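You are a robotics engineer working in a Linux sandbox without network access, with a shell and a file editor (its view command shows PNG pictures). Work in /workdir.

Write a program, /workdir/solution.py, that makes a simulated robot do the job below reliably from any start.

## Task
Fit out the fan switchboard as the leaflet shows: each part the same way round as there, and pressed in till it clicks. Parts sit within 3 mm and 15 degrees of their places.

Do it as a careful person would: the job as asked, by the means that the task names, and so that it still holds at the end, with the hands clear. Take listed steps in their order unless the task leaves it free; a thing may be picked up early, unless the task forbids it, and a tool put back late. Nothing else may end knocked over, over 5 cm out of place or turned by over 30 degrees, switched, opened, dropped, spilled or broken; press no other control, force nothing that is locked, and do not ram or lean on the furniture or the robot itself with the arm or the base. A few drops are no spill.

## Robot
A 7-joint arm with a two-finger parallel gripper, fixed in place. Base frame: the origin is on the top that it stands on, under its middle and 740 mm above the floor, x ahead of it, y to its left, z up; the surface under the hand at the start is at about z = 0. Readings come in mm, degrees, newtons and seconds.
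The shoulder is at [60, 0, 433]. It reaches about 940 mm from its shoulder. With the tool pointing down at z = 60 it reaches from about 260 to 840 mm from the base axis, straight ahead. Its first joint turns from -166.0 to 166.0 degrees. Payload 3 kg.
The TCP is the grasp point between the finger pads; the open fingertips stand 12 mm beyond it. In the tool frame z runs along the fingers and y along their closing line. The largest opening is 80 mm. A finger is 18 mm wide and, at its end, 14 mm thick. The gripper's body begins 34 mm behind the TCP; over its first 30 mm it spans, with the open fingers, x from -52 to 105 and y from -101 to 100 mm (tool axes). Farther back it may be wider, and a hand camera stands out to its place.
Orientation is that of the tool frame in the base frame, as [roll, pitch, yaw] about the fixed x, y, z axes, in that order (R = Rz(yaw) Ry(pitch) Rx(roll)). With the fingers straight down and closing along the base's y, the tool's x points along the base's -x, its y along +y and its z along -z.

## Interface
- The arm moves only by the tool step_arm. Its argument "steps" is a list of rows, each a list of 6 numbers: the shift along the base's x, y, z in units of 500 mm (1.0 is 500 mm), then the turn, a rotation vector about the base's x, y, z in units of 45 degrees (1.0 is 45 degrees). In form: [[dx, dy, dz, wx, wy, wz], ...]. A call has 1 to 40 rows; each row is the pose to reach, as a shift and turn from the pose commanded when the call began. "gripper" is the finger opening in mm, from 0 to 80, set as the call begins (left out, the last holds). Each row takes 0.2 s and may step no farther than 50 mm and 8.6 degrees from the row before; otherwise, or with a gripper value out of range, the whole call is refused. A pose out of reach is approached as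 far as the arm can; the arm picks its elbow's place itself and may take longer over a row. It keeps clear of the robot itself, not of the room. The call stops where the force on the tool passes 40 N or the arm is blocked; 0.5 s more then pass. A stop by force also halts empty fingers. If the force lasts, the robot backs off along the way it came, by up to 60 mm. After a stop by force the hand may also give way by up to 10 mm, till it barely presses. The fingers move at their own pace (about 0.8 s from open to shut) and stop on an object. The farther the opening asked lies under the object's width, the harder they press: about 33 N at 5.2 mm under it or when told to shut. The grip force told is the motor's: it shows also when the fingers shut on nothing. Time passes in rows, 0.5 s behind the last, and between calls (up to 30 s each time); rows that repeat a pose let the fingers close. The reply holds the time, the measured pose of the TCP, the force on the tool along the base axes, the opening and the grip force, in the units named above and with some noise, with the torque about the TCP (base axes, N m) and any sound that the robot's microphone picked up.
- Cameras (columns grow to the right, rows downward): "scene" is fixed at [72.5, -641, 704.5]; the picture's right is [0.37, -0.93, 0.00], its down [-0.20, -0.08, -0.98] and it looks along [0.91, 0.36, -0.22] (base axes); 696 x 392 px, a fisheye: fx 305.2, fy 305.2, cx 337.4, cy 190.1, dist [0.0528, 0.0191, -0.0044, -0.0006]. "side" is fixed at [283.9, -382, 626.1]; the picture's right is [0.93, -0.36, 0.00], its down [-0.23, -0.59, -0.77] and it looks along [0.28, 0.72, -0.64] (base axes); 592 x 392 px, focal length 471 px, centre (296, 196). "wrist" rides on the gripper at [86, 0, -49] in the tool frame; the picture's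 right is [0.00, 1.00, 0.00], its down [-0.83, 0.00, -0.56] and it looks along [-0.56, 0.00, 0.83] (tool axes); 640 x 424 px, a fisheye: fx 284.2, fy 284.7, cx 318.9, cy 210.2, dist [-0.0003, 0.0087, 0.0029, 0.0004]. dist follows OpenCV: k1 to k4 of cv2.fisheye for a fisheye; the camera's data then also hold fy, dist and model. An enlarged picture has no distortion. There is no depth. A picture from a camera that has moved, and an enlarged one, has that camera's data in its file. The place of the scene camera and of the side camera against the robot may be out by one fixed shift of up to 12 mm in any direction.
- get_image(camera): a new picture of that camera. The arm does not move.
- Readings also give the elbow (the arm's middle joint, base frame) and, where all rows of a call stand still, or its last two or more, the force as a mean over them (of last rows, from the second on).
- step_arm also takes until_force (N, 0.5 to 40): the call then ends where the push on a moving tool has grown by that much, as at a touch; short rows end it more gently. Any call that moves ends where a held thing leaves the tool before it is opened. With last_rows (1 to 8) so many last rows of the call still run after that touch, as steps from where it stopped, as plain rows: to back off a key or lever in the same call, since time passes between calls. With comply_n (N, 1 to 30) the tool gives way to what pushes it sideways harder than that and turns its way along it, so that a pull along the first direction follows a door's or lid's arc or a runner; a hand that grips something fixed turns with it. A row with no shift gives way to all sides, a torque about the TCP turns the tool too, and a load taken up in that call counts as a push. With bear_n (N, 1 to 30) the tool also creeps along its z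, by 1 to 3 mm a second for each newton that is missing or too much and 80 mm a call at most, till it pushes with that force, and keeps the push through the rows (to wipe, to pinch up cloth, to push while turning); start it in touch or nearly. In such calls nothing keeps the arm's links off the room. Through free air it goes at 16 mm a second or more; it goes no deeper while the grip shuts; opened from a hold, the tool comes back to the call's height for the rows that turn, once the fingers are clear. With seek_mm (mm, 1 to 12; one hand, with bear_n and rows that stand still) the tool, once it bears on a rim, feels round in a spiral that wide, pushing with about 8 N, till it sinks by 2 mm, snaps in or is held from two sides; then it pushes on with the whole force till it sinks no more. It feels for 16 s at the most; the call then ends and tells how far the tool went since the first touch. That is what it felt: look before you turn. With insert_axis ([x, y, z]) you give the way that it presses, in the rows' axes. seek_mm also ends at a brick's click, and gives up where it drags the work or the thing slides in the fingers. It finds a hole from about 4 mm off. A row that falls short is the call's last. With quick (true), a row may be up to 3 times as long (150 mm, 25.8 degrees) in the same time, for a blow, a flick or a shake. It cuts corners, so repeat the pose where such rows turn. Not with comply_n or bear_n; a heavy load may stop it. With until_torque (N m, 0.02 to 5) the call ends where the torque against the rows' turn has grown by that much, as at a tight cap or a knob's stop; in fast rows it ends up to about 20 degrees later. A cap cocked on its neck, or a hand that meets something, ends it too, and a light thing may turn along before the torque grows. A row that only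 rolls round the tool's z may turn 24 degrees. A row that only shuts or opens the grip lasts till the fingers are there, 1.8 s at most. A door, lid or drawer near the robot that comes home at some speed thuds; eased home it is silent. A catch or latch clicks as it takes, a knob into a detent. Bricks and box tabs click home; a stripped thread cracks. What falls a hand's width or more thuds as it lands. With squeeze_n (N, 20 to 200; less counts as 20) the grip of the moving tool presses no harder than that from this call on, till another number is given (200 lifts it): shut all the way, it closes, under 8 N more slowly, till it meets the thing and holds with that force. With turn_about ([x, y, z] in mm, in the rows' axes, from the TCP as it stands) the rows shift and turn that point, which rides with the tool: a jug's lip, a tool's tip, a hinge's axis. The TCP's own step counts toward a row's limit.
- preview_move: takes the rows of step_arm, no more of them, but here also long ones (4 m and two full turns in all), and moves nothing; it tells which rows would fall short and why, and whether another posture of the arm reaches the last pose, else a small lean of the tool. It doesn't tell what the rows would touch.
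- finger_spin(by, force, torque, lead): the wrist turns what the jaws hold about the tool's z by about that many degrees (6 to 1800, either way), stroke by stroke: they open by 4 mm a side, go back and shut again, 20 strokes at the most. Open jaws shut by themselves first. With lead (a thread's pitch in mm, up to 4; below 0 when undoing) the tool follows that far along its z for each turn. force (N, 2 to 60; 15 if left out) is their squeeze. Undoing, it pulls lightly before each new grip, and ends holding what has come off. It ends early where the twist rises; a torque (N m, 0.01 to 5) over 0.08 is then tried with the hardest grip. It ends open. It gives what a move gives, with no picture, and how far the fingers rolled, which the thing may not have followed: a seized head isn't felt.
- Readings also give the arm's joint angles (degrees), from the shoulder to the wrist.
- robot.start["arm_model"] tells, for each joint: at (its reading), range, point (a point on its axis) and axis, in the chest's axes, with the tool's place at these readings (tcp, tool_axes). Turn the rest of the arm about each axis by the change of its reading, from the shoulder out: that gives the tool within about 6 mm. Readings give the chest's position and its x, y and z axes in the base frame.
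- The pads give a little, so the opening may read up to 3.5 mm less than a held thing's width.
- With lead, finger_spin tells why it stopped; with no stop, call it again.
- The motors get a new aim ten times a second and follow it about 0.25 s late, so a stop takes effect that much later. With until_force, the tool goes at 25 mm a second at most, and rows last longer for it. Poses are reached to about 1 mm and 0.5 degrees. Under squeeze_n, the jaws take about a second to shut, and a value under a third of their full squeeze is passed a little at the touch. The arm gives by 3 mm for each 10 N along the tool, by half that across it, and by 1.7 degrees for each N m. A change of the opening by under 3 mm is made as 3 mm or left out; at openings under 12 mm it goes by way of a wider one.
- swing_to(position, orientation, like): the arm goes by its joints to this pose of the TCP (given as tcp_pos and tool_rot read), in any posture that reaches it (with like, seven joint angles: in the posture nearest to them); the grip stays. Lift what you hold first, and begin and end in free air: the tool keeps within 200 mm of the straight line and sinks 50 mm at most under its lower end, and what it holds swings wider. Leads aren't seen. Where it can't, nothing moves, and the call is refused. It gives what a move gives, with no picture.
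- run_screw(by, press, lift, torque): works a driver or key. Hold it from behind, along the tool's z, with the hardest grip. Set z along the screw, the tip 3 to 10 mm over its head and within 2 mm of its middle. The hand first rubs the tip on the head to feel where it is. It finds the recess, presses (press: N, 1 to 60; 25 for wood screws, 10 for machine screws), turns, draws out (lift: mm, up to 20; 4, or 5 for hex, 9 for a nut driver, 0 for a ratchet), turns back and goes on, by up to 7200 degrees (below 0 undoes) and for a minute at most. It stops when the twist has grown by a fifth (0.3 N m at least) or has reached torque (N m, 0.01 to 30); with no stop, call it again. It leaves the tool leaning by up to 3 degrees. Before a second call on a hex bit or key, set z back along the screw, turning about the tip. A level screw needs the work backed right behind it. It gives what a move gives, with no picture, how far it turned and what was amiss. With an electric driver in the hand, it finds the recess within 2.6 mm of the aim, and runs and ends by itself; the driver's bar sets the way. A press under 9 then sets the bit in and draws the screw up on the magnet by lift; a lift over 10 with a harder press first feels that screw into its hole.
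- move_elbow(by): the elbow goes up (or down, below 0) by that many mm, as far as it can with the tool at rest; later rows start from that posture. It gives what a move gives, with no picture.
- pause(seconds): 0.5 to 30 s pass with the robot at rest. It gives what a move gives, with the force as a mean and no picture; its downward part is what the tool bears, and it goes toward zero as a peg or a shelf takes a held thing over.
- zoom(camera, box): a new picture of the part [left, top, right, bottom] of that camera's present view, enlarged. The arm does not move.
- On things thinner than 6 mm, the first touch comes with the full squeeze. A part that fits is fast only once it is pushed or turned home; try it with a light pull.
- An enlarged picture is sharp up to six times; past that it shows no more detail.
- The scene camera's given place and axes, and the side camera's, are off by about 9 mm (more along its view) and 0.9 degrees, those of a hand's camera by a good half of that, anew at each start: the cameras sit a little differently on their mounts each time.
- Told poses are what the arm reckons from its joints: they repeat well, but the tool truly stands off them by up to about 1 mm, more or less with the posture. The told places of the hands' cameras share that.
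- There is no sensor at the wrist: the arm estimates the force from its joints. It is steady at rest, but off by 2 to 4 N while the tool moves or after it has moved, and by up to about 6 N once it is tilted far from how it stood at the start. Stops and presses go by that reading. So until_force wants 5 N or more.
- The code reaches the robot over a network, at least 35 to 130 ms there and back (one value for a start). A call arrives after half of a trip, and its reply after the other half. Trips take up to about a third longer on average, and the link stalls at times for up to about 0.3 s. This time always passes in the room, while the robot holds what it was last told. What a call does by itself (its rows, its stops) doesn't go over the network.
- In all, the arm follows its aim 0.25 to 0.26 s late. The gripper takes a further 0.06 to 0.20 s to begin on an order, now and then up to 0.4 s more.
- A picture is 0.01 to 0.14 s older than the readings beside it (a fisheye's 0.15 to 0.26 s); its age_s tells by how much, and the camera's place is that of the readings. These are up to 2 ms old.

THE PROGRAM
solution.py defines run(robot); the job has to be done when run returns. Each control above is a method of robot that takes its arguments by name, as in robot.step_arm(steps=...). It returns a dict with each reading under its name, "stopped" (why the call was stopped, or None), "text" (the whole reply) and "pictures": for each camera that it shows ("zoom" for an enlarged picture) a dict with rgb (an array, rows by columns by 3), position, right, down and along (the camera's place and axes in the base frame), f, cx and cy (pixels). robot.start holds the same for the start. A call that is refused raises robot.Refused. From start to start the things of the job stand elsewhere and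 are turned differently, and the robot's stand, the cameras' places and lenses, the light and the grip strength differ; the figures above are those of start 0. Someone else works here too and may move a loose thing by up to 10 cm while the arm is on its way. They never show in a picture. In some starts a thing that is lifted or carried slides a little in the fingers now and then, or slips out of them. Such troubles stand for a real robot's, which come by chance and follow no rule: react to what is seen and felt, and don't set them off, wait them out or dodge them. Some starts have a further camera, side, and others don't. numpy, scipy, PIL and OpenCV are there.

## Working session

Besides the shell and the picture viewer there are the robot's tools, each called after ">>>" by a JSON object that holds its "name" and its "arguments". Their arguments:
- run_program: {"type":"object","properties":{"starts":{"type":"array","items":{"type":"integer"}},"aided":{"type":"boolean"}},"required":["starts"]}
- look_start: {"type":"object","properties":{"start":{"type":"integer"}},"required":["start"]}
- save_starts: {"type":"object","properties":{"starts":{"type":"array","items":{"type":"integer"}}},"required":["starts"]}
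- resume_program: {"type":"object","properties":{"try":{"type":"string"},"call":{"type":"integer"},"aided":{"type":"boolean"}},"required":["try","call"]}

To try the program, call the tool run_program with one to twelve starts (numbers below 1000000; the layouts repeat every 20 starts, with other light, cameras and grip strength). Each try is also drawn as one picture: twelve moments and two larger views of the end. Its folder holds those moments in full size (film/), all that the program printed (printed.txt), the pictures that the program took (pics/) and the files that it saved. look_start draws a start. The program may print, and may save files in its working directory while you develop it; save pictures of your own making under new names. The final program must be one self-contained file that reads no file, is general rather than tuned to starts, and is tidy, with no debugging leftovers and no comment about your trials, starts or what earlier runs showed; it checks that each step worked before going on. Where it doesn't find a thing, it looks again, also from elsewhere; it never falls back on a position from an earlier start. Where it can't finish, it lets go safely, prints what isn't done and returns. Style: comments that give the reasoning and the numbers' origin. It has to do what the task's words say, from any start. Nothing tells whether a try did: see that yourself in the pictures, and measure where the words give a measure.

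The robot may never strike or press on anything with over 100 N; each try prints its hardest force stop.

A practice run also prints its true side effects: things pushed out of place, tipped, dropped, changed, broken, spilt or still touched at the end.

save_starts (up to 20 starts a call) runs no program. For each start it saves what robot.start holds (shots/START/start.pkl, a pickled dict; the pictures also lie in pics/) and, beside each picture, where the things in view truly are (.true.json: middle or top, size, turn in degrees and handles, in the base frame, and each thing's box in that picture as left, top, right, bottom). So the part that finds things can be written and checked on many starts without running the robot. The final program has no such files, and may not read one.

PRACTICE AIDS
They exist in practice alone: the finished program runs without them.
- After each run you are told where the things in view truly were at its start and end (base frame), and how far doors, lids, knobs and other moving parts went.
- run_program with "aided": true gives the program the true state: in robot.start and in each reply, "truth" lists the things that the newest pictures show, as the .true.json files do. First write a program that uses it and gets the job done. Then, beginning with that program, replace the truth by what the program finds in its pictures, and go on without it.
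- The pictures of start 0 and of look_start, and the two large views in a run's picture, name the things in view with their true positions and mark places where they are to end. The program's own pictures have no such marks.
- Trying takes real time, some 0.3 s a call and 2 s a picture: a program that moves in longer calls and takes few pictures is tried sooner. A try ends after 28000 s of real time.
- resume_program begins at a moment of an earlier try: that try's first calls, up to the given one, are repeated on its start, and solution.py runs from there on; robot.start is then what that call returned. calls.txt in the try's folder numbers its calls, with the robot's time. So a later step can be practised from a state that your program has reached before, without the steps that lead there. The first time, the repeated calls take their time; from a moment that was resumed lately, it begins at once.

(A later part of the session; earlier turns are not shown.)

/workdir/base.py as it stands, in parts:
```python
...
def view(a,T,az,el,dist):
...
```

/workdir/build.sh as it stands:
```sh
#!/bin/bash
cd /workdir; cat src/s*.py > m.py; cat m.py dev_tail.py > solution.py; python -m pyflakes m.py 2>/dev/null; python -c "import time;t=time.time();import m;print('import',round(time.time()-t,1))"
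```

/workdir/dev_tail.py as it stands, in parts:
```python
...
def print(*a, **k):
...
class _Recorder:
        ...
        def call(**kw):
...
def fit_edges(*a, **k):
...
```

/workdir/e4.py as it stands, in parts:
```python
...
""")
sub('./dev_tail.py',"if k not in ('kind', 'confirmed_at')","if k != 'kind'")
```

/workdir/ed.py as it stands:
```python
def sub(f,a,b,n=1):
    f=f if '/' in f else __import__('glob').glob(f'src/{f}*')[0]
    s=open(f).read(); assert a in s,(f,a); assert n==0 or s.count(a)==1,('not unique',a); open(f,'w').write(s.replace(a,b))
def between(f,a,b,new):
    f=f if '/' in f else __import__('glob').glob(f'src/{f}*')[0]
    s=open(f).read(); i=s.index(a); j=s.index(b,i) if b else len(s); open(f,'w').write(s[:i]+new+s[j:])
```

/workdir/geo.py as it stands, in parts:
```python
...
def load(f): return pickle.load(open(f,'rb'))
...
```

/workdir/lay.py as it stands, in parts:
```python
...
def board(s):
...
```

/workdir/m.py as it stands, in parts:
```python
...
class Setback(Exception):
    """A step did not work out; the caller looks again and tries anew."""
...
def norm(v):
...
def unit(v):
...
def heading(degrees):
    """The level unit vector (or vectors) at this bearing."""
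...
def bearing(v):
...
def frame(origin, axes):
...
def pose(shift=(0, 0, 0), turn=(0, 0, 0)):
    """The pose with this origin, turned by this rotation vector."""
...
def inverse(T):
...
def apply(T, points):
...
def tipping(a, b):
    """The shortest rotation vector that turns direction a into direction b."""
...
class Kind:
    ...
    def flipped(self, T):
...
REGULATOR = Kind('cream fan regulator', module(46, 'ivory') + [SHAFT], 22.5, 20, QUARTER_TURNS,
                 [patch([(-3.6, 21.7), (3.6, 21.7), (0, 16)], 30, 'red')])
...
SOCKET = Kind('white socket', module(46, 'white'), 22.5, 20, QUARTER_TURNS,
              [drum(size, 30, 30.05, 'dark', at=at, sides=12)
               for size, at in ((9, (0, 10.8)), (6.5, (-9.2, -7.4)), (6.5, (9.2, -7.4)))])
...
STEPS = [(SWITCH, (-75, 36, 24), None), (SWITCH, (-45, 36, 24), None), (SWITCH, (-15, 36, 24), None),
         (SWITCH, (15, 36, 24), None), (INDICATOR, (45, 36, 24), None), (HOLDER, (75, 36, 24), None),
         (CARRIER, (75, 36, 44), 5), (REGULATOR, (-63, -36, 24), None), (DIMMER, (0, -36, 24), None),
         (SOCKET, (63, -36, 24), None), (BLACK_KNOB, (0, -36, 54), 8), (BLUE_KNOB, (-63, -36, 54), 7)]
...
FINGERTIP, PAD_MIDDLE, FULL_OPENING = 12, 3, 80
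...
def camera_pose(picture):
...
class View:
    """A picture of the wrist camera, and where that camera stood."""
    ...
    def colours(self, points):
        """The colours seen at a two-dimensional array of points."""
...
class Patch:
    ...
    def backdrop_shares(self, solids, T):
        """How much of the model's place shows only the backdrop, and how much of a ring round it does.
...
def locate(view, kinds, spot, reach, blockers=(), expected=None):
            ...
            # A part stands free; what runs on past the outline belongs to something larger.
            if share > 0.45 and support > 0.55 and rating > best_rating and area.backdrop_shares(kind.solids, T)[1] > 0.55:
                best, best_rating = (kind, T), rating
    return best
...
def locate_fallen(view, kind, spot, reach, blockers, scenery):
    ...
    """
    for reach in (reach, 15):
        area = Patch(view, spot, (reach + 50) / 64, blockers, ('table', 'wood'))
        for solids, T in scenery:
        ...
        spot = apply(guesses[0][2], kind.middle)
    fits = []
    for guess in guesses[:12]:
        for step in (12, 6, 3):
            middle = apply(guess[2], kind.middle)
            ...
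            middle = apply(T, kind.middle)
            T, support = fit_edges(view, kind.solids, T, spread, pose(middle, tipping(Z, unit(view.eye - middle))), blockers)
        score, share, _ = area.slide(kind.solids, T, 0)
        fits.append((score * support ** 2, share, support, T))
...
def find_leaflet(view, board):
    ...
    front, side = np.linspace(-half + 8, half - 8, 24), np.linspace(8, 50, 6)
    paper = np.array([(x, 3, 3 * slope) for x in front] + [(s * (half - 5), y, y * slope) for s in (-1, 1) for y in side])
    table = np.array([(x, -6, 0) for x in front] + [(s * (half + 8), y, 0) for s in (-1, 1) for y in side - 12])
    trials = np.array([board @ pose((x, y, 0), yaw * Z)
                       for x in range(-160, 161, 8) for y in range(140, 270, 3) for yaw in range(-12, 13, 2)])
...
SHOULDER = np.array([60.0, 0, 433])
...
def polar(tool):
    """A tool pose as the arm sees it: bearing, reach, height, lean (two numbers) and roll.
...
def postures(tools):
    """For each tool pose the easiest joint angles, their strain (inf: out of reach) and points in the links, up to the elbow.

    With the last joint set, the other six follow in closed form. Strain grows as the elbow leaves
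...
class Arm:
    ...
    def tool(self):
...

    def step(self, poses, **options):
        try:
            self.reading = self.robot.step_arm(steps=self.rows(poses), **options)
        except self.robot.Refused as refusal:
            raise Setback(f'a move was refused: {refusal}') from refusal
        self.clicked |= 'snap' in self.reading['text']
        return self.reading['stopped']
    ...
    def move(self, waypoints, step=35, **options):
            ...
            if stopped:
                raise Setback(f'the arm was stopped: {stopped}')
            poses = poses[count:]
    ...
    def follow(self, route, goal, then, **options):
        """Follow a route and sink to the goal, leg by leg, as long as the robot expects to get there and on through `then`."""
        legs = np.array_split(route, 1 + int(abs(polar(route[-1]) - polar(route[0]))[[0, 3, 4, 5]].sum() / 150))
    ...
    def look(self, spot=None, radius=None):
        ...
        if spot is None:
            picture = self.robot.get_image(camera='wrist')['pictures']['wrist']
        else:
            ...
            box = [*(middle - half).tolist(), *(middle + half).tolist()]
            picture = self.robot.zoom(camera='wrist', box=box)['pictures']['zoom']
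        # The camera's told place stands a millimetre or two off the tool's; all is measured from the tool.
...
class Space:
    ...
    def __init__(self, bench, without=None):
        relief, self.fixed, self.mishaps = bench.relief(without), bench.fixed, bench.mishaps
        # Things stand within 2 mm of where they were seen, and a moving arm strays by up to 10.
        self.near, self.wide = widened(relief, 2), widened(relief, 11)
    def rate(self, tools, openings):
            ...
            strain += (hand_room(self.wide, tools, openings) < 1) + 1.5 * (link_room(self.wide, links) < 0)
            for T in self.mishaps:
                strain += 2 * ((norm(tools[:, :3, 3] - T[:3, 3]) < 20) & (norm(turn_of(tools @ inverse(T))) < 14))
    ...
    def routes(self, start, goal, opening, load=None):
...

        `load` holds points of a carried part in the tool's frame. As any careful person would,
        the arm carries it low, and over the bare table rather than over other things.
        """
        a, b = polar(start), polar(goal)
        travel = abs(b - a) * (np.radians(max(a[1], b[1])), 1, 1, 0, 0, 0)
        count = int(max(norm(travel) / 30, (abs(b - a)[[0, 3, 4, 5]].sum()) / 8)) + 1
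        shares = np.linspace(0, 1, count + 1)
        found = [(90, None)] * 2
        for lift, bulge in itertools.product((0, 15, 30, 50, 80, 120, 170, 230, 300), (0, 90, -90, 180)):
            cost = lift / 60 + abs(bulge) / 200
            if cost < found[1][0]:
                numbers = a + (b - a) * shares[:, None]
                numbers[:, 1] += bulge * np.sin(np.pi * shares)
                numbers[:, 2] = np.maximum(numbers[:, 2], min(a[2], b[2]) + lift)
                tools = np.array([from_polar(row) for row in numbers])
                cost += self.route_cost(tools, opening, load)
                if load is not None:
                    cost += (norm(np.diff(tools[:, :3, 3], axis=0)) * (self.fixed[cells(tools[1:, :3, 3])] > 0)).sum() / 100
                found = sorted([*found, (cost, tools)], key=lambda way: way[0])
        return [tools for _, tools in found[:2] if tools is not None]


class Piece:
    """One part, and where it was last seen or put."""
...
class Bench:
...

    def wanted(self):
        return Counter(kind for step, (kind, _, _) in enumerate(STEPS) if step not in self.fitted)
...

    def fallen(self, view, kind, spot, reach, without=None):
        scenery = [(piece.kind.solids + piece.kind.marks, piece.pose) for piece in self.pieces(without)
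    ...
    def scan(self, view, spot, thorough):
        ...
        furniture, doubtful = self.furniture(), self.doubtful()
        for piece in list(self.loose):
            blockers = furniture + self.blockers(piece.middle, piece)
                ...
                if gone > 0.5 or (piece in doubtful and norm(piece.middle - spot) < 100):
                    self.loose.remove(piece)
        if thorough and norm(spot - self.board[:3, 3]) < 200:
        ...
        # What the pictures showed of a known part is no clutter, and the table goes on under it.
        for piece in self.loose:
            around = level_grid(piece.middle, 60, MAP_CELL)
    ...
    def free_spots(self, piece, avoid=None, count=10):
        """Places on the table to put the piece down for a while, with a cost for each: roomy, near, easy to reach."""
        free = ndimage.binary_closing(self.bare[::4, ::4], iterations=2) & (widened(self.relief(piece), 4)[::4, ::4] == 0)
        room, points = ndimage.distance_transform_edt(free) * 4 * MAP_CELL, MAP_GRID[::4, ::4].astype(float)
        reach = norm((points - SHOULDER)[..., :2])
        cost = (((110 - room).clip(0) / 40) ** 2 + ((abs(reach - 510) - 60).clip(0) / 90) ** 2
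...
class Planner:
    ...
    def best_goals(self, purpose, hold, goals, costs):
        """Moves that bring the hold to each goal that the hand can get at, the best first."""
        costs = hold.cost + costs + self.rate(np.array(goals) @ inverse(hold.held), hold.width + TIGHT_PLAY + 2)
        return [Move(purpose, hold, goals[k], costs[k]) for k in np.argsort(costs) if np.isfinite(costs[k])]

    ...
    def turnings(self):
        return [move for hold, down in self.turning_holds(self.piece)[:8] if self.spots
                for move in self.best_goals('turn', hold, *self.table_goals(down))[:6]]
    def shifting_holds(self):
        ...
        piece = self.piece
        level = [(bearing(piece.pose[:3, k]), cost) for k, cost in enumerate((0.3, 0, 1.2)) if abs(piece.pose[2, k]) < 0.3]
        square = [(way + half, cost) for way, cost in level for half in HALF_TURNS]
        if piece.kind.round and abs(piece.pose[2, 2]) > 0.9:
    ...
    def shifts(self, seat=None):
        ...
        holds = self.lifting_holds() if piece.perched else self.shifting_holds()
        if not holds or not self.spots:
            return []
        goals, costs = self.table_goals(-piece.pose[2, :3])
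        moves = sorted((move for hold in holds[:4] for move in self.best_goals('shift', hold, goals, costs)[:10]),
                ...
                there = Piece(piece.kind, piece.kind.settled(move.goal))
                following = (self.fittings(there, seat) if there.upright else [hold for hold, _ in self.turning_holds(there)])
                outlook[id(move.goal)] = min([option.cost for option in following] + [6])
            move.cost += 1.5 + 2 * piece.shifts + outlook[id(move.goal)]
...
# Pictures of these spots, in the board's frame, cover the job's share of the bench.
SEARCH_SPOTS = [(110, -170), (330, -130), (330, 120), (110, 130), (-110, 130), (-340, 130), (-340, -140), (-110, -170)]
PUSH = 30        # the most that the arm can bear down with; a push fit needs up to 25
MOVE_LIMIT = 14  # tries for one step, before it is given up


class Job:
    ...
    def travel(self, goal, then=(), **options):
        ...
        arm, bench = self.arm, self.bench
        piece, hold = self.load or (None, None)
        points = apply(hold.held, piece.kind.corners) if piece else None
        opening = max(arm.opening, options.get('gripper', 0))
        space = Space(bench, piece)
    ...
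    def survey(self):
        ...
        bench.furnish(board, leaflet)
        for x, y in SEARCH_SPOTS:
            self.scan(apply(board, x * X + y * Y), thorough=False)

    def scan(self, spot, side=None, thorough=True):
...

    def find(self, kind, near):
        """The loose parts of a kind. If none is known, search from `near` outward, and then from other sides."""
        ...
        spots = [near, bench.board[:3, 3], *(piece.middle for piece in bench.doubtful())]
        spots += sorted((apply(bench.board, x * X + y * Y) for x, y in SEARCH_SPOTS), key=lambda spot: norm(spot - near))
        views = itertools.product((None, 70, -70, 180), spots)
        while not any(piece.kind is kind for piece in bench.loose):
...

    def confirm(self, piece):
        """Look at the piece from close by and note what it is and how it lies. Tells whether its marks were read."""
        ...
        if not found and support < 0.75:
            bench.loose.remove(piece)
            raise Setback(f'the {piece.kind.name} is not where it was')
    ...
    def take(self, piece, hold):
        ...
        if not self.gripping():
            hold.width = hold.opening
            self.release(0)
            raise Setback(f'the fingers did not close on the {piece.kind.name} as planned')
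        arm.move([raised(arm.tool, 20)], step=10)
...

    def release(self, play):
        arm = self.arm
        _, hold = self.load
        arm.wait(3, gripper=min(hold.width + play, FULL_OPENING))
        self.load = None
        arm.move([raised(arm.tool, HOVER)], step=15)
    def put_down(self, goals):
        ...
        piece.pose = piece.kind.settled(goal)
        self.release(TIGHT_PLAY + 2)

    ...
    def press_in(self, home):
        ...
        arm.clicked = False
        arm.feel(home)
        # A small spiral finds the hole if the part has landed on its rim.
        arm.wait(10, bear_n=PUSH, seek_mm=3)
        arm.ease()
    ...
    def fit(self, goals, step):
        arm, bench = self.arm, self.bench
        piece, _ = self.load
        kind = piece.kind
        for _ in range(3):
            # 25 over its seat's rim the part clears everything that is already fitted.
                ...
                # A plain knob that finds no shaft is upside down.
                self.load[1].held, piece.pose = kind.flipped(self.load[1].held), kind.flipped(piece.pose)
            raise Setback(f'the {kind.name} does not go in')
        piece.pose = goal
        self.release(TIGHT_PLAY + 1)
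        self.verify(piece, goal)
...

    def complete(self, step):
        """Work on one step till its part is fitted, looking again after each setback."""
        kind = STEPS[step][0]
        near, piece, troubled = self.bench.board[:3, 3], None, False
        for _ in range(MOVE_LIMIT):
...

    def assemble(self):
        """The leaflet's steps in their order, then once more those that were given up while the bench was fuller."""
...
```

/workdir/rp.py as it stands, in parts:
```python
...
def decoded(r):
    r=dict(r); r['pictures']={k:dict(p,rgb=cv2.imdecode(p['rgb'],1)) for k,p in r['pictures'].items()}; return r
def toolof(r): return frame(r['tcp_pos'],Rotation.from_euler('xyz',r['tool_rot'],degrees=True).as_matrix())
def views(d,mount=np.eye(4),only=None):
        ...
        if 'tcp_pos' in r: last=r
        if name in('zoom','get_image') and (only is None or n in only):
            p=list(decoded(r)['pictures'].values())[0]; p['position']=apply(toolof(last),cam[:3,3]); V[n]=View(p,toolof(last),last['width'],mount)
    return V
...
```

View /workdir/v/a.png

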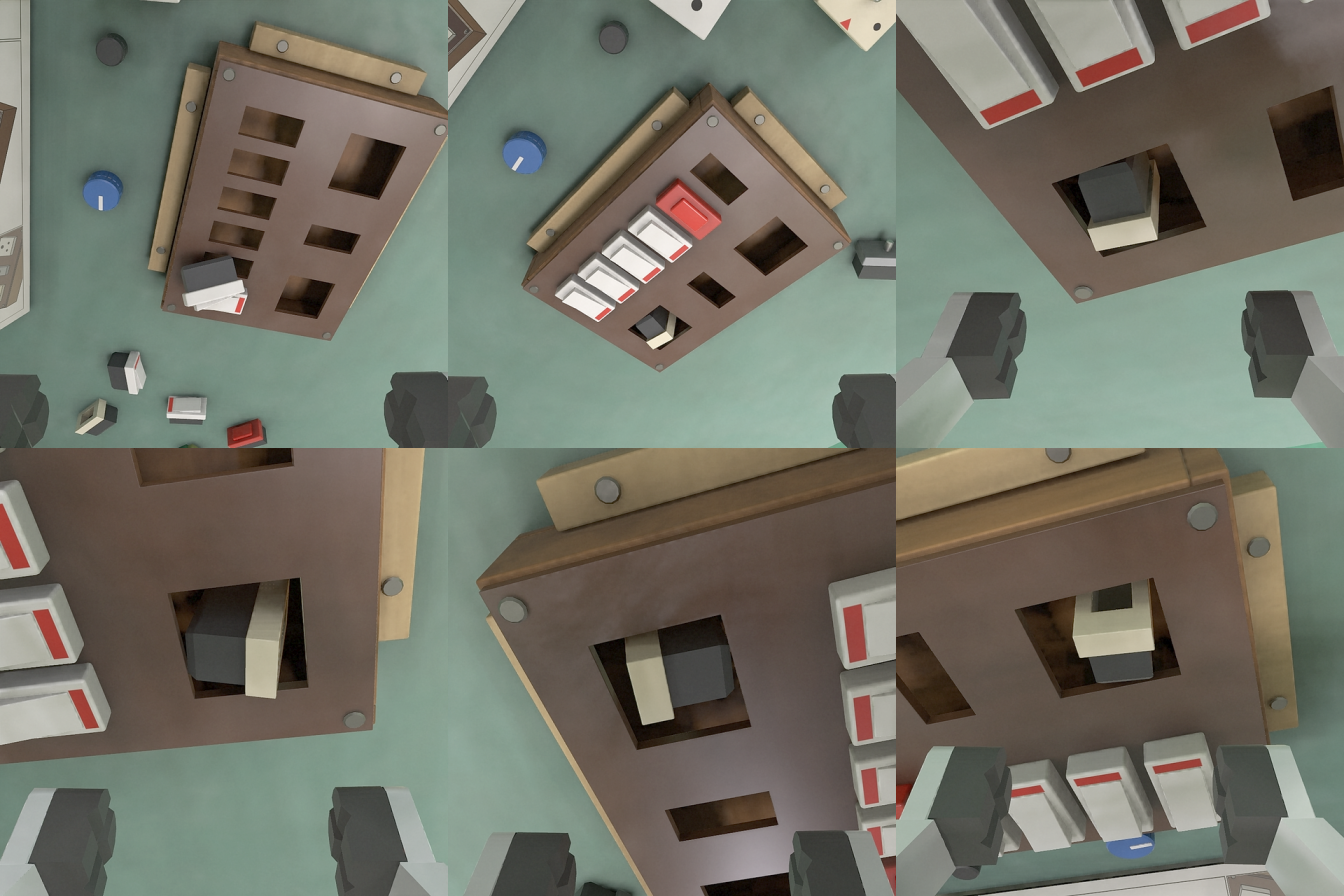

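```bash
cd /workdir && ls runs | tr '\n' ' '; echo; ls shots | tr '\n' ' '; ls shots/0 shots/0/pics 2>/dev/null | head; cat > /tmp/a.py <<'EOF'
import sys,re; sys.path.insert(0,'/workdir')
from rp import *
ims={}
for d in sorted(glob.glob('runs/01[4-8]*')):
    d=d[5:]; s=int(d.split('start')[1])
    try: b,mount=state(d,120)
    except Exception as e: continue
    C=[]
    with open(f'runs/{d}/calls.pkl','rb') as f:
        for _ in range(40): C.append(pickle.load(f))
    cam=inverse(toolof(C[0][2]))@camera_pose(C[0][2]['pictures']['wrist'])
    for n,(name,kw,r) in enumerate(C):
        if isinstance(r,str): continue
        if 'tcp_pos' in r: last=r
        if name=='get_image':
            p=list(decoded(r)['pictures'].values())[0]; p['position']=apply(toolof(last),cam[:3,3]); v=View(p,toolof(last),last['width'],mount); v.rgb=p['rgb'].astype(np.float32)
    u,w=np.meshgrid(np.linspace(-210,210,300),np.linspace(306,0,218))
    P=np.stack([u,w*0.5,w*0.866],-1)
    im=v.colours(apply(b.leaflet,P.reshape(-1,3)).reshape(P.shape))[:,:,::-1]
    im=(im*200/np.percentile(im,80)).clip(0,255).astype(np.uint8).copy()
    cv2.putText(im,str(s),(3,18),0,0.7,(0,0,255),2); ims[s%20]=im
print(sorted(ims))
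L=[ims[k] for k in sorted(ims)]
while len(L)%5: L.append(L[0]*0)
cv2.imwrite('v/a.png',np.vstack([np.hstack(L[i:i+5]) for i in range(0,len(L),5)]))
EOF
python /tmp/a.py
```

```text
002_start1 003_start8 004_start0 005_start5 006_start8 007_start5 008_start16 009_start0 009_start3 009_start4 010_start4 011_start4 012_start0 013_start0 014_start0 015_start1 015_start2 015_start3 015_start4 016_start24 016_start25 016_start26 016_start27 016_start28 016_start29 017_start30 017_start31 017_start32 017_start33 017_start34 017_start35 017_start36 017_start37 018_start18 018_start19 
0 1 10 11 12 13 14 15 16 17 18 19 2 3 4 5 6 7 8 9 shots/0:
pics
start.pkl

shots/0/pics:
000_scene.json
000_scene.png
000_scene.true.json
000_side.json
000_side.png
[1, 2, 3, 4, 5, 6, 7, 8, 9, 10, 11, 12, 13, 14, 15, 16, 17, 18, 19]
```

View /workdir/v/a.png

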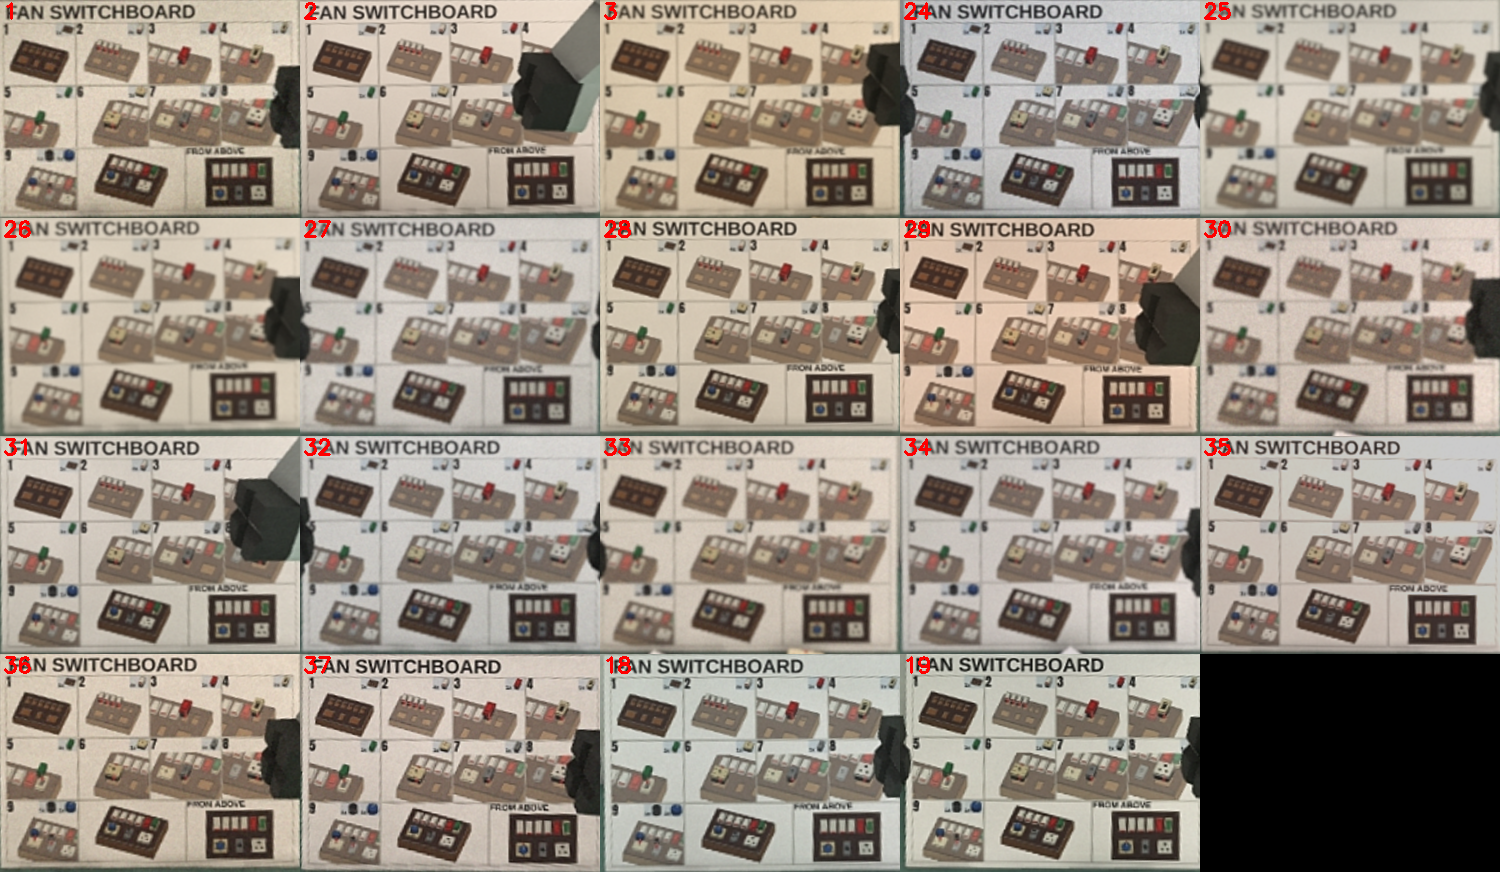

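```bash
cd /workdir && cat t_route.py t_plan.py | head -120
```

```text
"""kinematic dry run of the job: planner + routes"""
from rp import *; import sys,time,t_plan
from t_plan import world,desc
def jiggle(b,rng):
    for p in b.loose:
        if rng.random()<.5:
            for _ in range(20):
                T=pose(p.middle*(1,1,0)+heading(rng.uniform(0,360))*rng.uniform(20,100),rng.uniform(-40,40)*Z)@pose(-p.middle*(1,1,0))@p.pose
                q=Piece(p.kind,T); R=widened(b.relief(p),12)
                if R[cells(q.corners)].max()==0 and b.bare[cells(q.corners)].all() and 200<norm(q.middle[:2])<860: p.pose=T; break
def dry(s,seed=None,verbose=False):
    b=world(s); out=[]; tot=0; worst=0
    tray=block(100,80,0,25); stamp(b.clutter,apply(b.board@pose((465,-30,0)),tray.corners))
    if seed is not None: jiggle(b,np.random.default_rng(seed))
    tool=from_polar((polar(b.board@STRAIGHT_DOWN)[0],450,300,0,0,0))
    for i,(k,place,_) in enumerate(STEPS):
        seat=b.board@pose(place); p=min((p for p in b.loose if p.kind is k),key=lambda p:norm(p.middle-SHOULDER)); line=[]
        for n in range(7):
            mv=Planner(b,p).moves(seat)
            if not mv: line.append(f'STUCK {p.middle.round()}'); break
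            S=Space(b); holds=list(dict.fromkeys(x.hold for x in mv))[:5]
            h=None
            for j,hh in enumerate(holds):
                r=S.routes(tool,raised(hh.tool,HOVER),max(hh.opening,60))
                if r: h=hh; break
            if h is None: line.append(f'NOROUTE {p.middle.round()}'); break
            c=S.route_cost(r[0],max(h.opening,60),None)
            if j or c>6: line.append(f'[HOLD{j} c{c:.0f}]')
            S=Space(b,p); m=None; pts=apply(h.held,k.corners)
            for j,mm in enumerate([x for x in mv if x.hold is h][:6]):
                g=mm.goal@inverse(h.held); r=S.routes(raised(h.tool,20),raised(g,k.depth+25 if mm.purpose=='fit' else 35),h.width,pts)
                if r: m=mm; break
            if m is None: line.append(f'NOCARRY {desc(mv[0])}'); break
            c=S.route_cost(r[0],h.width,pts)
            if j or c>6: line.append(f'[GOAL{j} c{c:.0f}]')
            line.append(desc(m)); tot+=1; tool=raised(g,HOVER); worst=max(worst,m.hold.cost)
            if m.purpose=='fit': break
            p.shifts+=m.purpose=='shift'; p.pose=k.settled(m.goal)
        else: line.append('LOOP')
        b.loose.remove(p); p.pose=seat; b.fitted[i]=p
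        l=f"  {k.name[:12]:12} "+' '.join(line)
        if verbose or any(w in l for w in ('STUCK','NO','LOOP','[')): out.append(l)
    print('start',s,seed,'moves',tot,f'worst {worst:.1f}',flush=True)
    if out: print('\n'.join(out),flush=True)
if __name__=='__main__':
    seed=None if sys.argv[1]=='-' else int(sys.argv[1])
    for s in map(int,sys.argv[2:]): dry(s,None if seed is None else seed+s)
from rp import *; import sys,lay,tr,time,copy
LEAF={0:(0,204,0),3:(48,189,-4),4:(-12,191,-2),6:(35,177+20,3),12:(105,196,0),14:(16,190,0),19:(32,207,0)}
def world(s):
    x,y,a=lay.board(s); B=pose((x,y,0),a*Z); lt=[t for t in tr.truth(s) if t['name']=='leaflet']
    L=pose((*lt[0]['centre'][:2],0),lt[0]['yaw']*Z)@pose((0,-96.5,0)) if lt else B@pose((*LEAF.get(s,(0,200,0))[:2],0),LEAF.get(s,(0,200,0))[2]*Z)
    b=Bench(); b.furnish(B,L); x,y,_=np.moveaxis(apply(inverse(B),MAP_GRID),-1,0)
    b.bare=(x>-480)&(x<410)&(y>-340)&(y<300)
    for k,c in true_poses(s):
        T=c[0]; b.loose.append(Piece(k,k.resting(-T[2,:3] if abs(T[2,2])>.9 else k.downs[1],apply(T,k.middle)*(1,1,0),0)))
        p=b.loose[-1]; p.pose=pose(p.middle*(1,1,0),(bearing(T[:3,1])-bearing(p.pose[:3,1]))*Z)@pose(-p.middle*(1,1,0))@p.pose
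    return b
def desc(mv):
    a,g=polar(mv.hold.tool),polar(mv.goal@inverse(mv.hold.held))
    return f"{mv.purpose}({mv.cost:.1f} w{mv.hold.width:.0f}+{mv.hold.opening-mv.hold.width:.0f} r{a[1]:.0f} t{norm(a[3:5]):.0f}>r{g[1]:.0f} t{norm(g[3:5]):.0f})"
if __name__=='__main__':
  for s in map(int,sys.argv[1:]):
    b=world(s); t=time.time(); out=[]; tot=0
    for i,(k,place,_) in enumerate(STEPS):
        seat=b.board@pose(place); p=min((p for p in b.loose if p.kind is k),key=lambda p:norm(p.middle-SHOULDER)); line=[]
        for n in range(6):
            mv=Planner(b,p).moves(seat)
            if not mv: line.append('STUCK'); break
            mv=mv[0]; line.append(desc(mv)); tot+=1
            if mv.purpose=='fit': break
            p.shifts+=mv.purpose=='shift'; p.pose=mv.goal
            if mv.purpose=='turn': p.pose=pose(p.pose[:3,3])@pose(turn=tipping(p.pose[:3,2],Z))@pose(-p.pose[:3,3])@p.pose; p.pose=raised(p.pose,-p.corners[:,2].min())
        b.loose.remove(p); p.pose=seat; b.fitted[i]=p
        out.append(f"  {k.name[:12]:12} "+' '.join(line))
    print('start',s,'moves',tot,round(time.time()-t),'s'); print('\n'.join(out))
```

```bash
cd /workdir && cat > /tmp/e.py <<'EOF'
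import sys; sys.path.insert(0,'/workdir')
from ed import *
sub('s5','''        relief, self.fixed, self.mishaps = bench.relief(without), bench.fixed, bench.mishaps
''','''        self.bench, relief = bench, bench.relief(without)
''')
sub('s5','for T in self.mishaps:','for T in self.bench.mishaps:')
between('s5','''        `load` holds points of a carried part''','''class Piece:''','''        `load` holds points of a carried part in the tool's frame. As any careful person would,
        the arm carries it low, and where it would do no harm if it fell.
        """
        a, b = polar(start), polar(goal)
        arc = np.radians(max(a[1], b[1]))  # mm for each degree of bearing
        length, turn = norm((b - a)[:3] * (arc, 1, 1)), abs(b - a)[[0, 3, 4, 5]].sum()
        options = []
        for aside, outward in itertools.product([0] if load is None else [0, 90, -90, 180, -180], [0, 90, -90, 180]):
            bulge = np.hypot(aside, outward)
            shares = np.linspace(0, 1, int(max((length + bulge) / 30, turn / 8)) + 2)[:, None]
            way = a + (b - a) * shares + np.sin(np.pi * shares) * (aside / arc, outward, 0, 0, 0, 0)
            risk = 0 if load is None else self.bench.drop_risk(SHOULDER + heading(way[:, 0]) * way[:, 1:2])
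            options += [(risk + bulge / 200 + lift / 60, min(a[2], b[2]) + lift, way)
                        for lift in (0, 15, 30, 45, 60, 80, 120, 170, 230, 300)]
        found = [(90, None)] * 2
        for cost, height, way in sorted(options, key=lambda option: option[0]):
            if cost < found[1][0]:
                tools = np.array([from_polar((*row[:2], max(row[2], height), *row[3:])) for row in way])
                found = sorted([*found, (cost + self.route_cost(tools, opening, load), tools)], key=lambda way: way[0])
        return [tools for _, tools in found[:2] if tools is not None]


''')
sub('s5','''    def fallen(self, view''','''    def drop_risk(self, way):
        """The cost of carrying a part over these points: 1 for each 100 mm over the furniture, and more
        near the wide holes, through which a narrow part would fall into the hollow board for good."""
        risk = 1.0 * (self.fixed[cells(way)] > 0)
        for step, (kind, place, _) in enumerate(STEPS):
            if kind in (REGULATOR, SOCKET) and step not in self.fitted:
                risk += 6 * (1 - norm((way - apply(self.board, np.array(place)))[:, :2]) / 80).clip(0)
        return norm(np.diff(way, axis=0)) @ risk[1:] / 100

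    def fallen(self, view''')
EOF
cp m.py /tmp/m_old.py; python /tmp/e.py && ./build.sh && python - <<'EOF'
s=open('/workdir/t_route.py').read()
s=s.replace("            line.append(desc(m));","""            if m.purpose=='fit' and i<7:
                w=apply(inverse(b.board),r[0][:,:3,3]); w=np.vstack([np.linspace(p_,q_,6) for p_,q_ in zip(w,w[1:])]); ds=norm(np.diff(w,axis=0))
                dh=np.minimum(norm(w[1:,:2]-(63,-36)),norm(w[1:,:2]-(-63,-36)))
                ST.append((ds.sum(),ds[(abs(w[1:,0])<110)&(abs(w[1:,1])<80)].sum(),ds[dh<45].sum(),w[:,2].max()))
            line.append(desc(m));""").replace("def dry(","ST=[]\ndef dry(")+"    print('mean length, over board, near holes, height',np.mean(ST,0))\n"
open('/workdir/t_route.py','w').write(s)
EOF
mkdir -p /tmp/old && cp /tmp/m_old.py /tmp/old/m.py && cp rp.py t_route.py t_plan.py lay.py tr.py /tmp/old/ && (time python /tmp/old/t_route.py - 0 1 2 3 4 5 > /tmp/o1.txt 2>&1) 2>&1 | grep real & cd /workdir; sleep 4; (time python t_route.py - 0 1 2 3 4 5 > /tmp/o2.txt 2>&1) 2>&1 | grep real; wait; cut -c1-200 /tmp/o1.txt; cut -c1-200 /tmp/o2.txt
```

```text
import 0.5
real	2m2.550s
real	2m6.865s
start 0 None moves 24 worst 3.2
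start 1 None moves 27 worst 4.5
start 2 None moves 23 worst 3.3
start 3 None moves 28 worst 4.9
start 4 None moves 25 worst 2.4
start 5 None moves 26 worst 2.8
mean length, over board, near holes, height [348.26 115.19  50.87 108.67]
start 0 None moves 24 worst 3.2
start 1 None moves 27 worst 4.5
start 2 None moves 23 worst 3.3
start 3 None moves 28 worst 4.9
start 4 None moves 25 worst 2.4
start 5 None moves 26 worst 2.8
mean length, over board, near holes, height [504.88  75.95   0.   111.  ]
```

```bash
cd /workdir && cat > /tmp/e.py <<'EOF'
import sys; sys.path.insert(0,'/workdir')
from ed import *
# arm
sub('s4','''    def step(self, poses, **options):
        try:
            self.reading = self.robot.step_arm(steps=self.rows(poses), **options)
        except self.robot.Refused as refusal:
            raise Setback(f'a move was refused: {refusal}') from refusal
''','''    def call(self, control, **arguments):
        try:
            return getattr(self.robot, control)(**arguments)
        except self.robot.Refused as refusal:
            raise Setback(f'{control} was refused: {refusal}') from refusal

    def step(self, poses, **options):
        self.reading = self.call('step_arm', steps=self.rows(poses), **options)
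''')
sub('s4',"raise Setback(f'the arm was stopped: {stopped}')","raise Setback('the arm ' + stopped.split(';')[0])")
sub('s4',"picture = self.robot.get_image(camera='wrist')['pictures']['wrist']","picture = self.call('get_image', camera='wrist')['pictures']['wrist']")
sub('s4',"picture = self.robot.zoom(camera='wrist', box=box)['pictures']['zoom']","picture = self.call('zoom', camera='wrist', box=box)['pictures']['zoom']")
sub('s4','''    """For each tool pose the easiest joint angles, their strain (inf: out of reach) and points in the links, up to the elbow.
''','''    """For each tool pose: the easiest joint angles, their strain (inf: out of reach) and points from wrist to elbow.
''')
sub('s4','''"""Follow a route and sink to the goal, leg by leg, as long as the robot expects to get there and on through `then`."""''',
 '''"""Follow a route and sink to the goal, leg by leg, while the robot expects to get there and on to `then`."""''')
# bench
sub('s5','''    def wanted(self):''','''    def forget(self, piece):
        self.loose = [other for other in self.loose if other is not piece]

    def wanted(self):''')
sub('s5',"        for piece in list(self.loose):","        for piece in self.loose:")
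sub('s5',"self.loose.remove(piece)","self.forget(piece)")
sub('s7',"bench.loose.remove(piece)","bench.forget(piece)",0)
sub('s5','''        free = ndimage.binary_closing(self.bare[::4, ::4], iterations=2) & (widened(self.relief(piece), 4)[::4, ::4] == 0)
''','''        free = ndimage.binary_closing(self.bare[::4, ::4], iterations=2)
        free &= widened(self.relief(piece), 4)[::4, ::4] == 0
''')
# plan
sub('s6','''        costs = hold.cost + costs + self.rate(np.array(goals) @ inverse(hold.held), hold.width + TIGHT_PLAY + 2)
''','''        tools = np.reshape(goals, (-1, 4, 4)) @ inverse(hold.held)
        costs = hold.cost + costs + self.rate(tools, hold.width + TIGHT_PLAY + 2) if goals else []
''')
sub('s6',"for hold, down in self.turning_holds(self.piece)[:8] if self.spots","for hold, down in self.turning_holds(self.piece)[:8]")
sub('s6','''        if not holds or not self.spots:
            return []
''','')
sub('s6','''                following = (self.fittings(there, seat) if there.upright else [hold for hold, _ in self.turning_holds(there)])
''','''                following = self.fittings(there, seat) + [hold for hold, _ in self.turning_holds(there)]
''')
sub('s6','''        level = [(bearing(piece.pose[:3, k]), cost) for k, cost in enumerate((0.3, 0, 1.2)) if abs(piece.pose[2, k]) < 0.3]
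''','''        level = [(bearing(axis), cost) for axis, cost in zip(piece.pose[:3, :3].T, (0.3, 0, 1.2)) if abs(axis[2]) < 0.3]
''')
# job
sub('s7','''            hold.width = hold.opening
            self.release(0)
''','''            self.release(hold.opening)
''')
sub('s7','''    def release(self, play):
        arm = self.arm
        _, hold = self.load
        arm.wait(3, gripper=min(hold.width + play, FULL_OPENING))
''','''    def release(self, opening):
        arm = self.arm
        arm.wait(3, gripper=min(opening, FULL_OPENING))
''')
sub('s7',"self.release(TIGHT_PLAY + 2)","self.release(hold.width + TIGHT_PLAY + 2)")
sub('s7',"self.release(TIGHT_PLAY + 1)","self.release(hold.width + TIGHT_PLAY + 1)")
sub('s7',"        piece, _ = self.load\n        kind = piece.kind\n        for _ in range(3):","        piece, hold = self.load\n        kind = piece.kind\n        for _ in range(3):")
sub('s7',"self.load[1].held, piece.pose = kind.flipped(self.load[1].held), kind.flipped(piece.pose)","hold.held, piece.pose = kind.flipped(hold.held), kind.flipped(piece.pose)")
sub('s7','''        arm.feel(home)
''','''        arm.feel(home)
        self.check_grip()
''')
sub('s7','''MOVE_LIMIT = 14  # tries for one step, before it is given up
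''','''MOVE_LIMIT, SETBACK_LIMIT = 14, 6  # for one step, before it is given up; a part needs four moves at most
''')
between('s7','''        near, piece, troubled = self.bench.board''','''    def assemble(self):''','''        near, piece, troubled, setbacks = self.bench.board[:3, 3], None, False, 0
        for _ in range(MOVE_LIMIT):
            try:
                if troubled:
                    self.recover()
                    self.scan(near)
                troubled = False
                pieces = self.find(kind, near)
                if not pieces:
                    print(f'Step {step + 1}: no {kind.name} is to be seen.')
                    break
                # One that has fallen on the board must go first; then the one that is furthest along.
                piece = min(pieces, key=lambda piece: (not piece.perched, piece.setbacks, not piece.upright,
                                                       piece.shifts == 0, norm(piece.middle - SHOULDER)))
                self.advance(piece, step)
                piece.setbacks = 0
            except Setback as trouble:
                print(f'Step {step + 1}: {trouble}.')
                near, troubled, setbacks = self.arm.tool[:3, 3], True, setbacks + 1
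                if piece:
                    piece.setbacks += 1
            if step in self.bench.fitted:
                return
            if setbacks == SETBACK_LIMIT:
                break
        self.retire()

''')
sub('s7','''        spots += sorted((apply(bench.board, x * X + y * Y) for x, y in SEARCH_SPOTS), key=lambda spot: norm(spot - near))
''','''        spots += sorted(apply(bench.board, SEARCH_SPOTS), key=lambda spot: norm(spot - near))
''')
sub('s7','''        for x, y in SEARCH_SPOTS:
            self.scan(apply(board, x * X + y * Y), thorough=False)
''','''        for spot in apply(board, SEARCH_SPOTS):
            self.scan(spot, thorough=False)
''')
sub('s7','''SEARCH_SPOTS = [(110, -170), (330, -130), (330, 120), (110, 130), (-110, 130), (-340, 130), (-340, -140), (-110, -170)]
PUSH = 30        # the''','''SEARCH_SPOTS = np.array([(110, -170, 0), (330, -130, 0), (330, 120, 0), (110, 130, 0),
                         (-110, 130, 0), (-340, 130, 0), (-340, -140, 0), (-110, -170, 0)])
PUSH = 30  # the''')
EOF
python /tmp/e.py && ./build.sh && awk 'length>120{print FILENAME": "FNR": "length}' src/*.py; python -m pyflakes m.py 2>&1 | head; grep -n "test)" dev_tail.py
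```

```text
import 0.6
src/s3_vision.py: 320: 123
src/s3_vision.py: 356: 125
src/s3_vision.py: 421: 122
python3.13: No module named pyflakes
131:            return 'the held thing left the tool (test)'
```

```bash
cd /workdir && cat > /tmp/e.py <<'EOF'
import sys; sys.path.insert(0,'/workdir')
from ed import *
between('s7','''    def find(self, kind, near):''','''    def confirm(self, piece):''','''    def search(self, kind, near):
        """Scan from `near` outward, and from other sides, till no part of this kind is lost."""
        bench = self.bench
        spots = [near, bench.board[:3, 3], *apply(bench.board, SEARCH_SPOTS)]
        views = [(norm((spot - near)[:2]) / 120 + rank, spot, turn)
                 for spot in spots for rank, turn in enumerate((None, 70, -70, 180))]
        # Likeliest of all, it has been taken for a part of another kind.
        views += [(0.5, piece.middle, None) for piece in bench.doubtful()]
        for _, spot, turn in sorted(views, key=lambda view: view[0]):
            if kind in bench.lost():
                self.scan(spot, turn and bearing(spot - SHOULDER) + turn)

''')
between('s7','''    def complete(self, step):''','''    def assemble(self):''','''    def next_piece(self, kind):
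        """One that has fallen on the board must go first; else the least troublesome and the furthest along."""
        return min((piece for piece in self.bench.loose if piece.kind is kind), default=None, key=lambda piece: (
            not piece.perched, piece.setbacks, not piece.upright, piece.shifts == 0, norm(piece.middle - SHOULDER)))

    def complete(self, step):
        """Work on one step till its part is fitted, looking again after each setback."""
        kind, near, piece = STEPS[step][0], self.bench.board[:3, 3], None
        for attempt in range(ATTEMPTS):
            try:
                if attempt:
                    self.recover()
                    self.scan(near)
                self.search(kind, near)
                for _ in range(MOVE_LIMIT):
                    piece = self.next_piece(kind)
                    if piece is None:
                        print(f'Step {step + 1}: no {kind.name} is to be seen.')
                        return
                    self.advance(piece, step)
                    piece.setbacks = 0
                    if step in self.bench.fitted:
                        return
                raise Setback(f'the {kind.name} gets no nearer to its seat')
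            except Setback as trouble:
                print(f'Step {step + 1}: {trouble}.')
                near = self.arm.tool[:3, 3]
                if piece:
                    piece.setbacks += 1
        self.retire()

''')
sub('s7','''PUSH = 30  # the most that the arm can bear down with; a push fit needs up to 25
MOVE_LIMIT, SETBACK_LIMIT = 14, 6  # for one step, before it is given up; a part needs four moves at most
''','''PUSH = 30       # the most that the arm can bear down with; a push fit needs up to 25
MOVE_LIMIT = 8  # twice what a part needs at worst: one shift, two quarter turns and the fitting
ATTEMPTS = 7    # at one step, before it is given up
''')
sub('s3','''            if share > 0.45 and support > 0.55 and rating > best_rating and area.backdrop_shares(kind.solids, T)[1] > 0.55:
''','''            free = area.backdrop_shares(kind.solids, T)[1] > 0.55
            if free and share > 0.45 and support > 0.55 and rating > best_rating:
''')
sub('s3','''            T, support = fit_edges(view, kind.solids, T, spread, pose(middle, tipping(Z, unit(view.eye - middle))), blockers)
''','''            sight = pose(middle, tipping(Z, unit(view.eye - middle)))
            T, support = fit_edges(view, kind.solids, T, spread, sight, blockers)
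''')
sub('s3','''    paper = np.array([(x, 3, 3 * slope) for x in front] + [(s * (half - 5), y, y * slope) for s in (-1, 1) for y in side])
''','''    paper = np.array([(x, 3, 3 * slope) for x in front]
                     + [(s * (half - 5), y, y * slope) for s in (-1, 1) for y in side])
''')
sub('s3','''    fits = []
    for guess in guesses[:12]:
''','''    # The best guesses climb to their best colour match and are then judged by their edges as well.
    fits = []
    for guess in guesses[:12]:
''')
sub('s3','''    for reach in (reach, 15):
''','''    # The first round only finds the place, since a part looks turned when seen from another angle.
    for reach in (reach, 15):
''')
sub('./dev_tail.py',"return 'the held thing left the tool (test)'","return 'dropped it (test)'")
EOF
python /tmp/e.py && echo 0.5 > drops.txt && ./build.sh && awk 'length>120{print FILENAME": "FNR": "length}' src/*.py
```

```text
import 0.6
```

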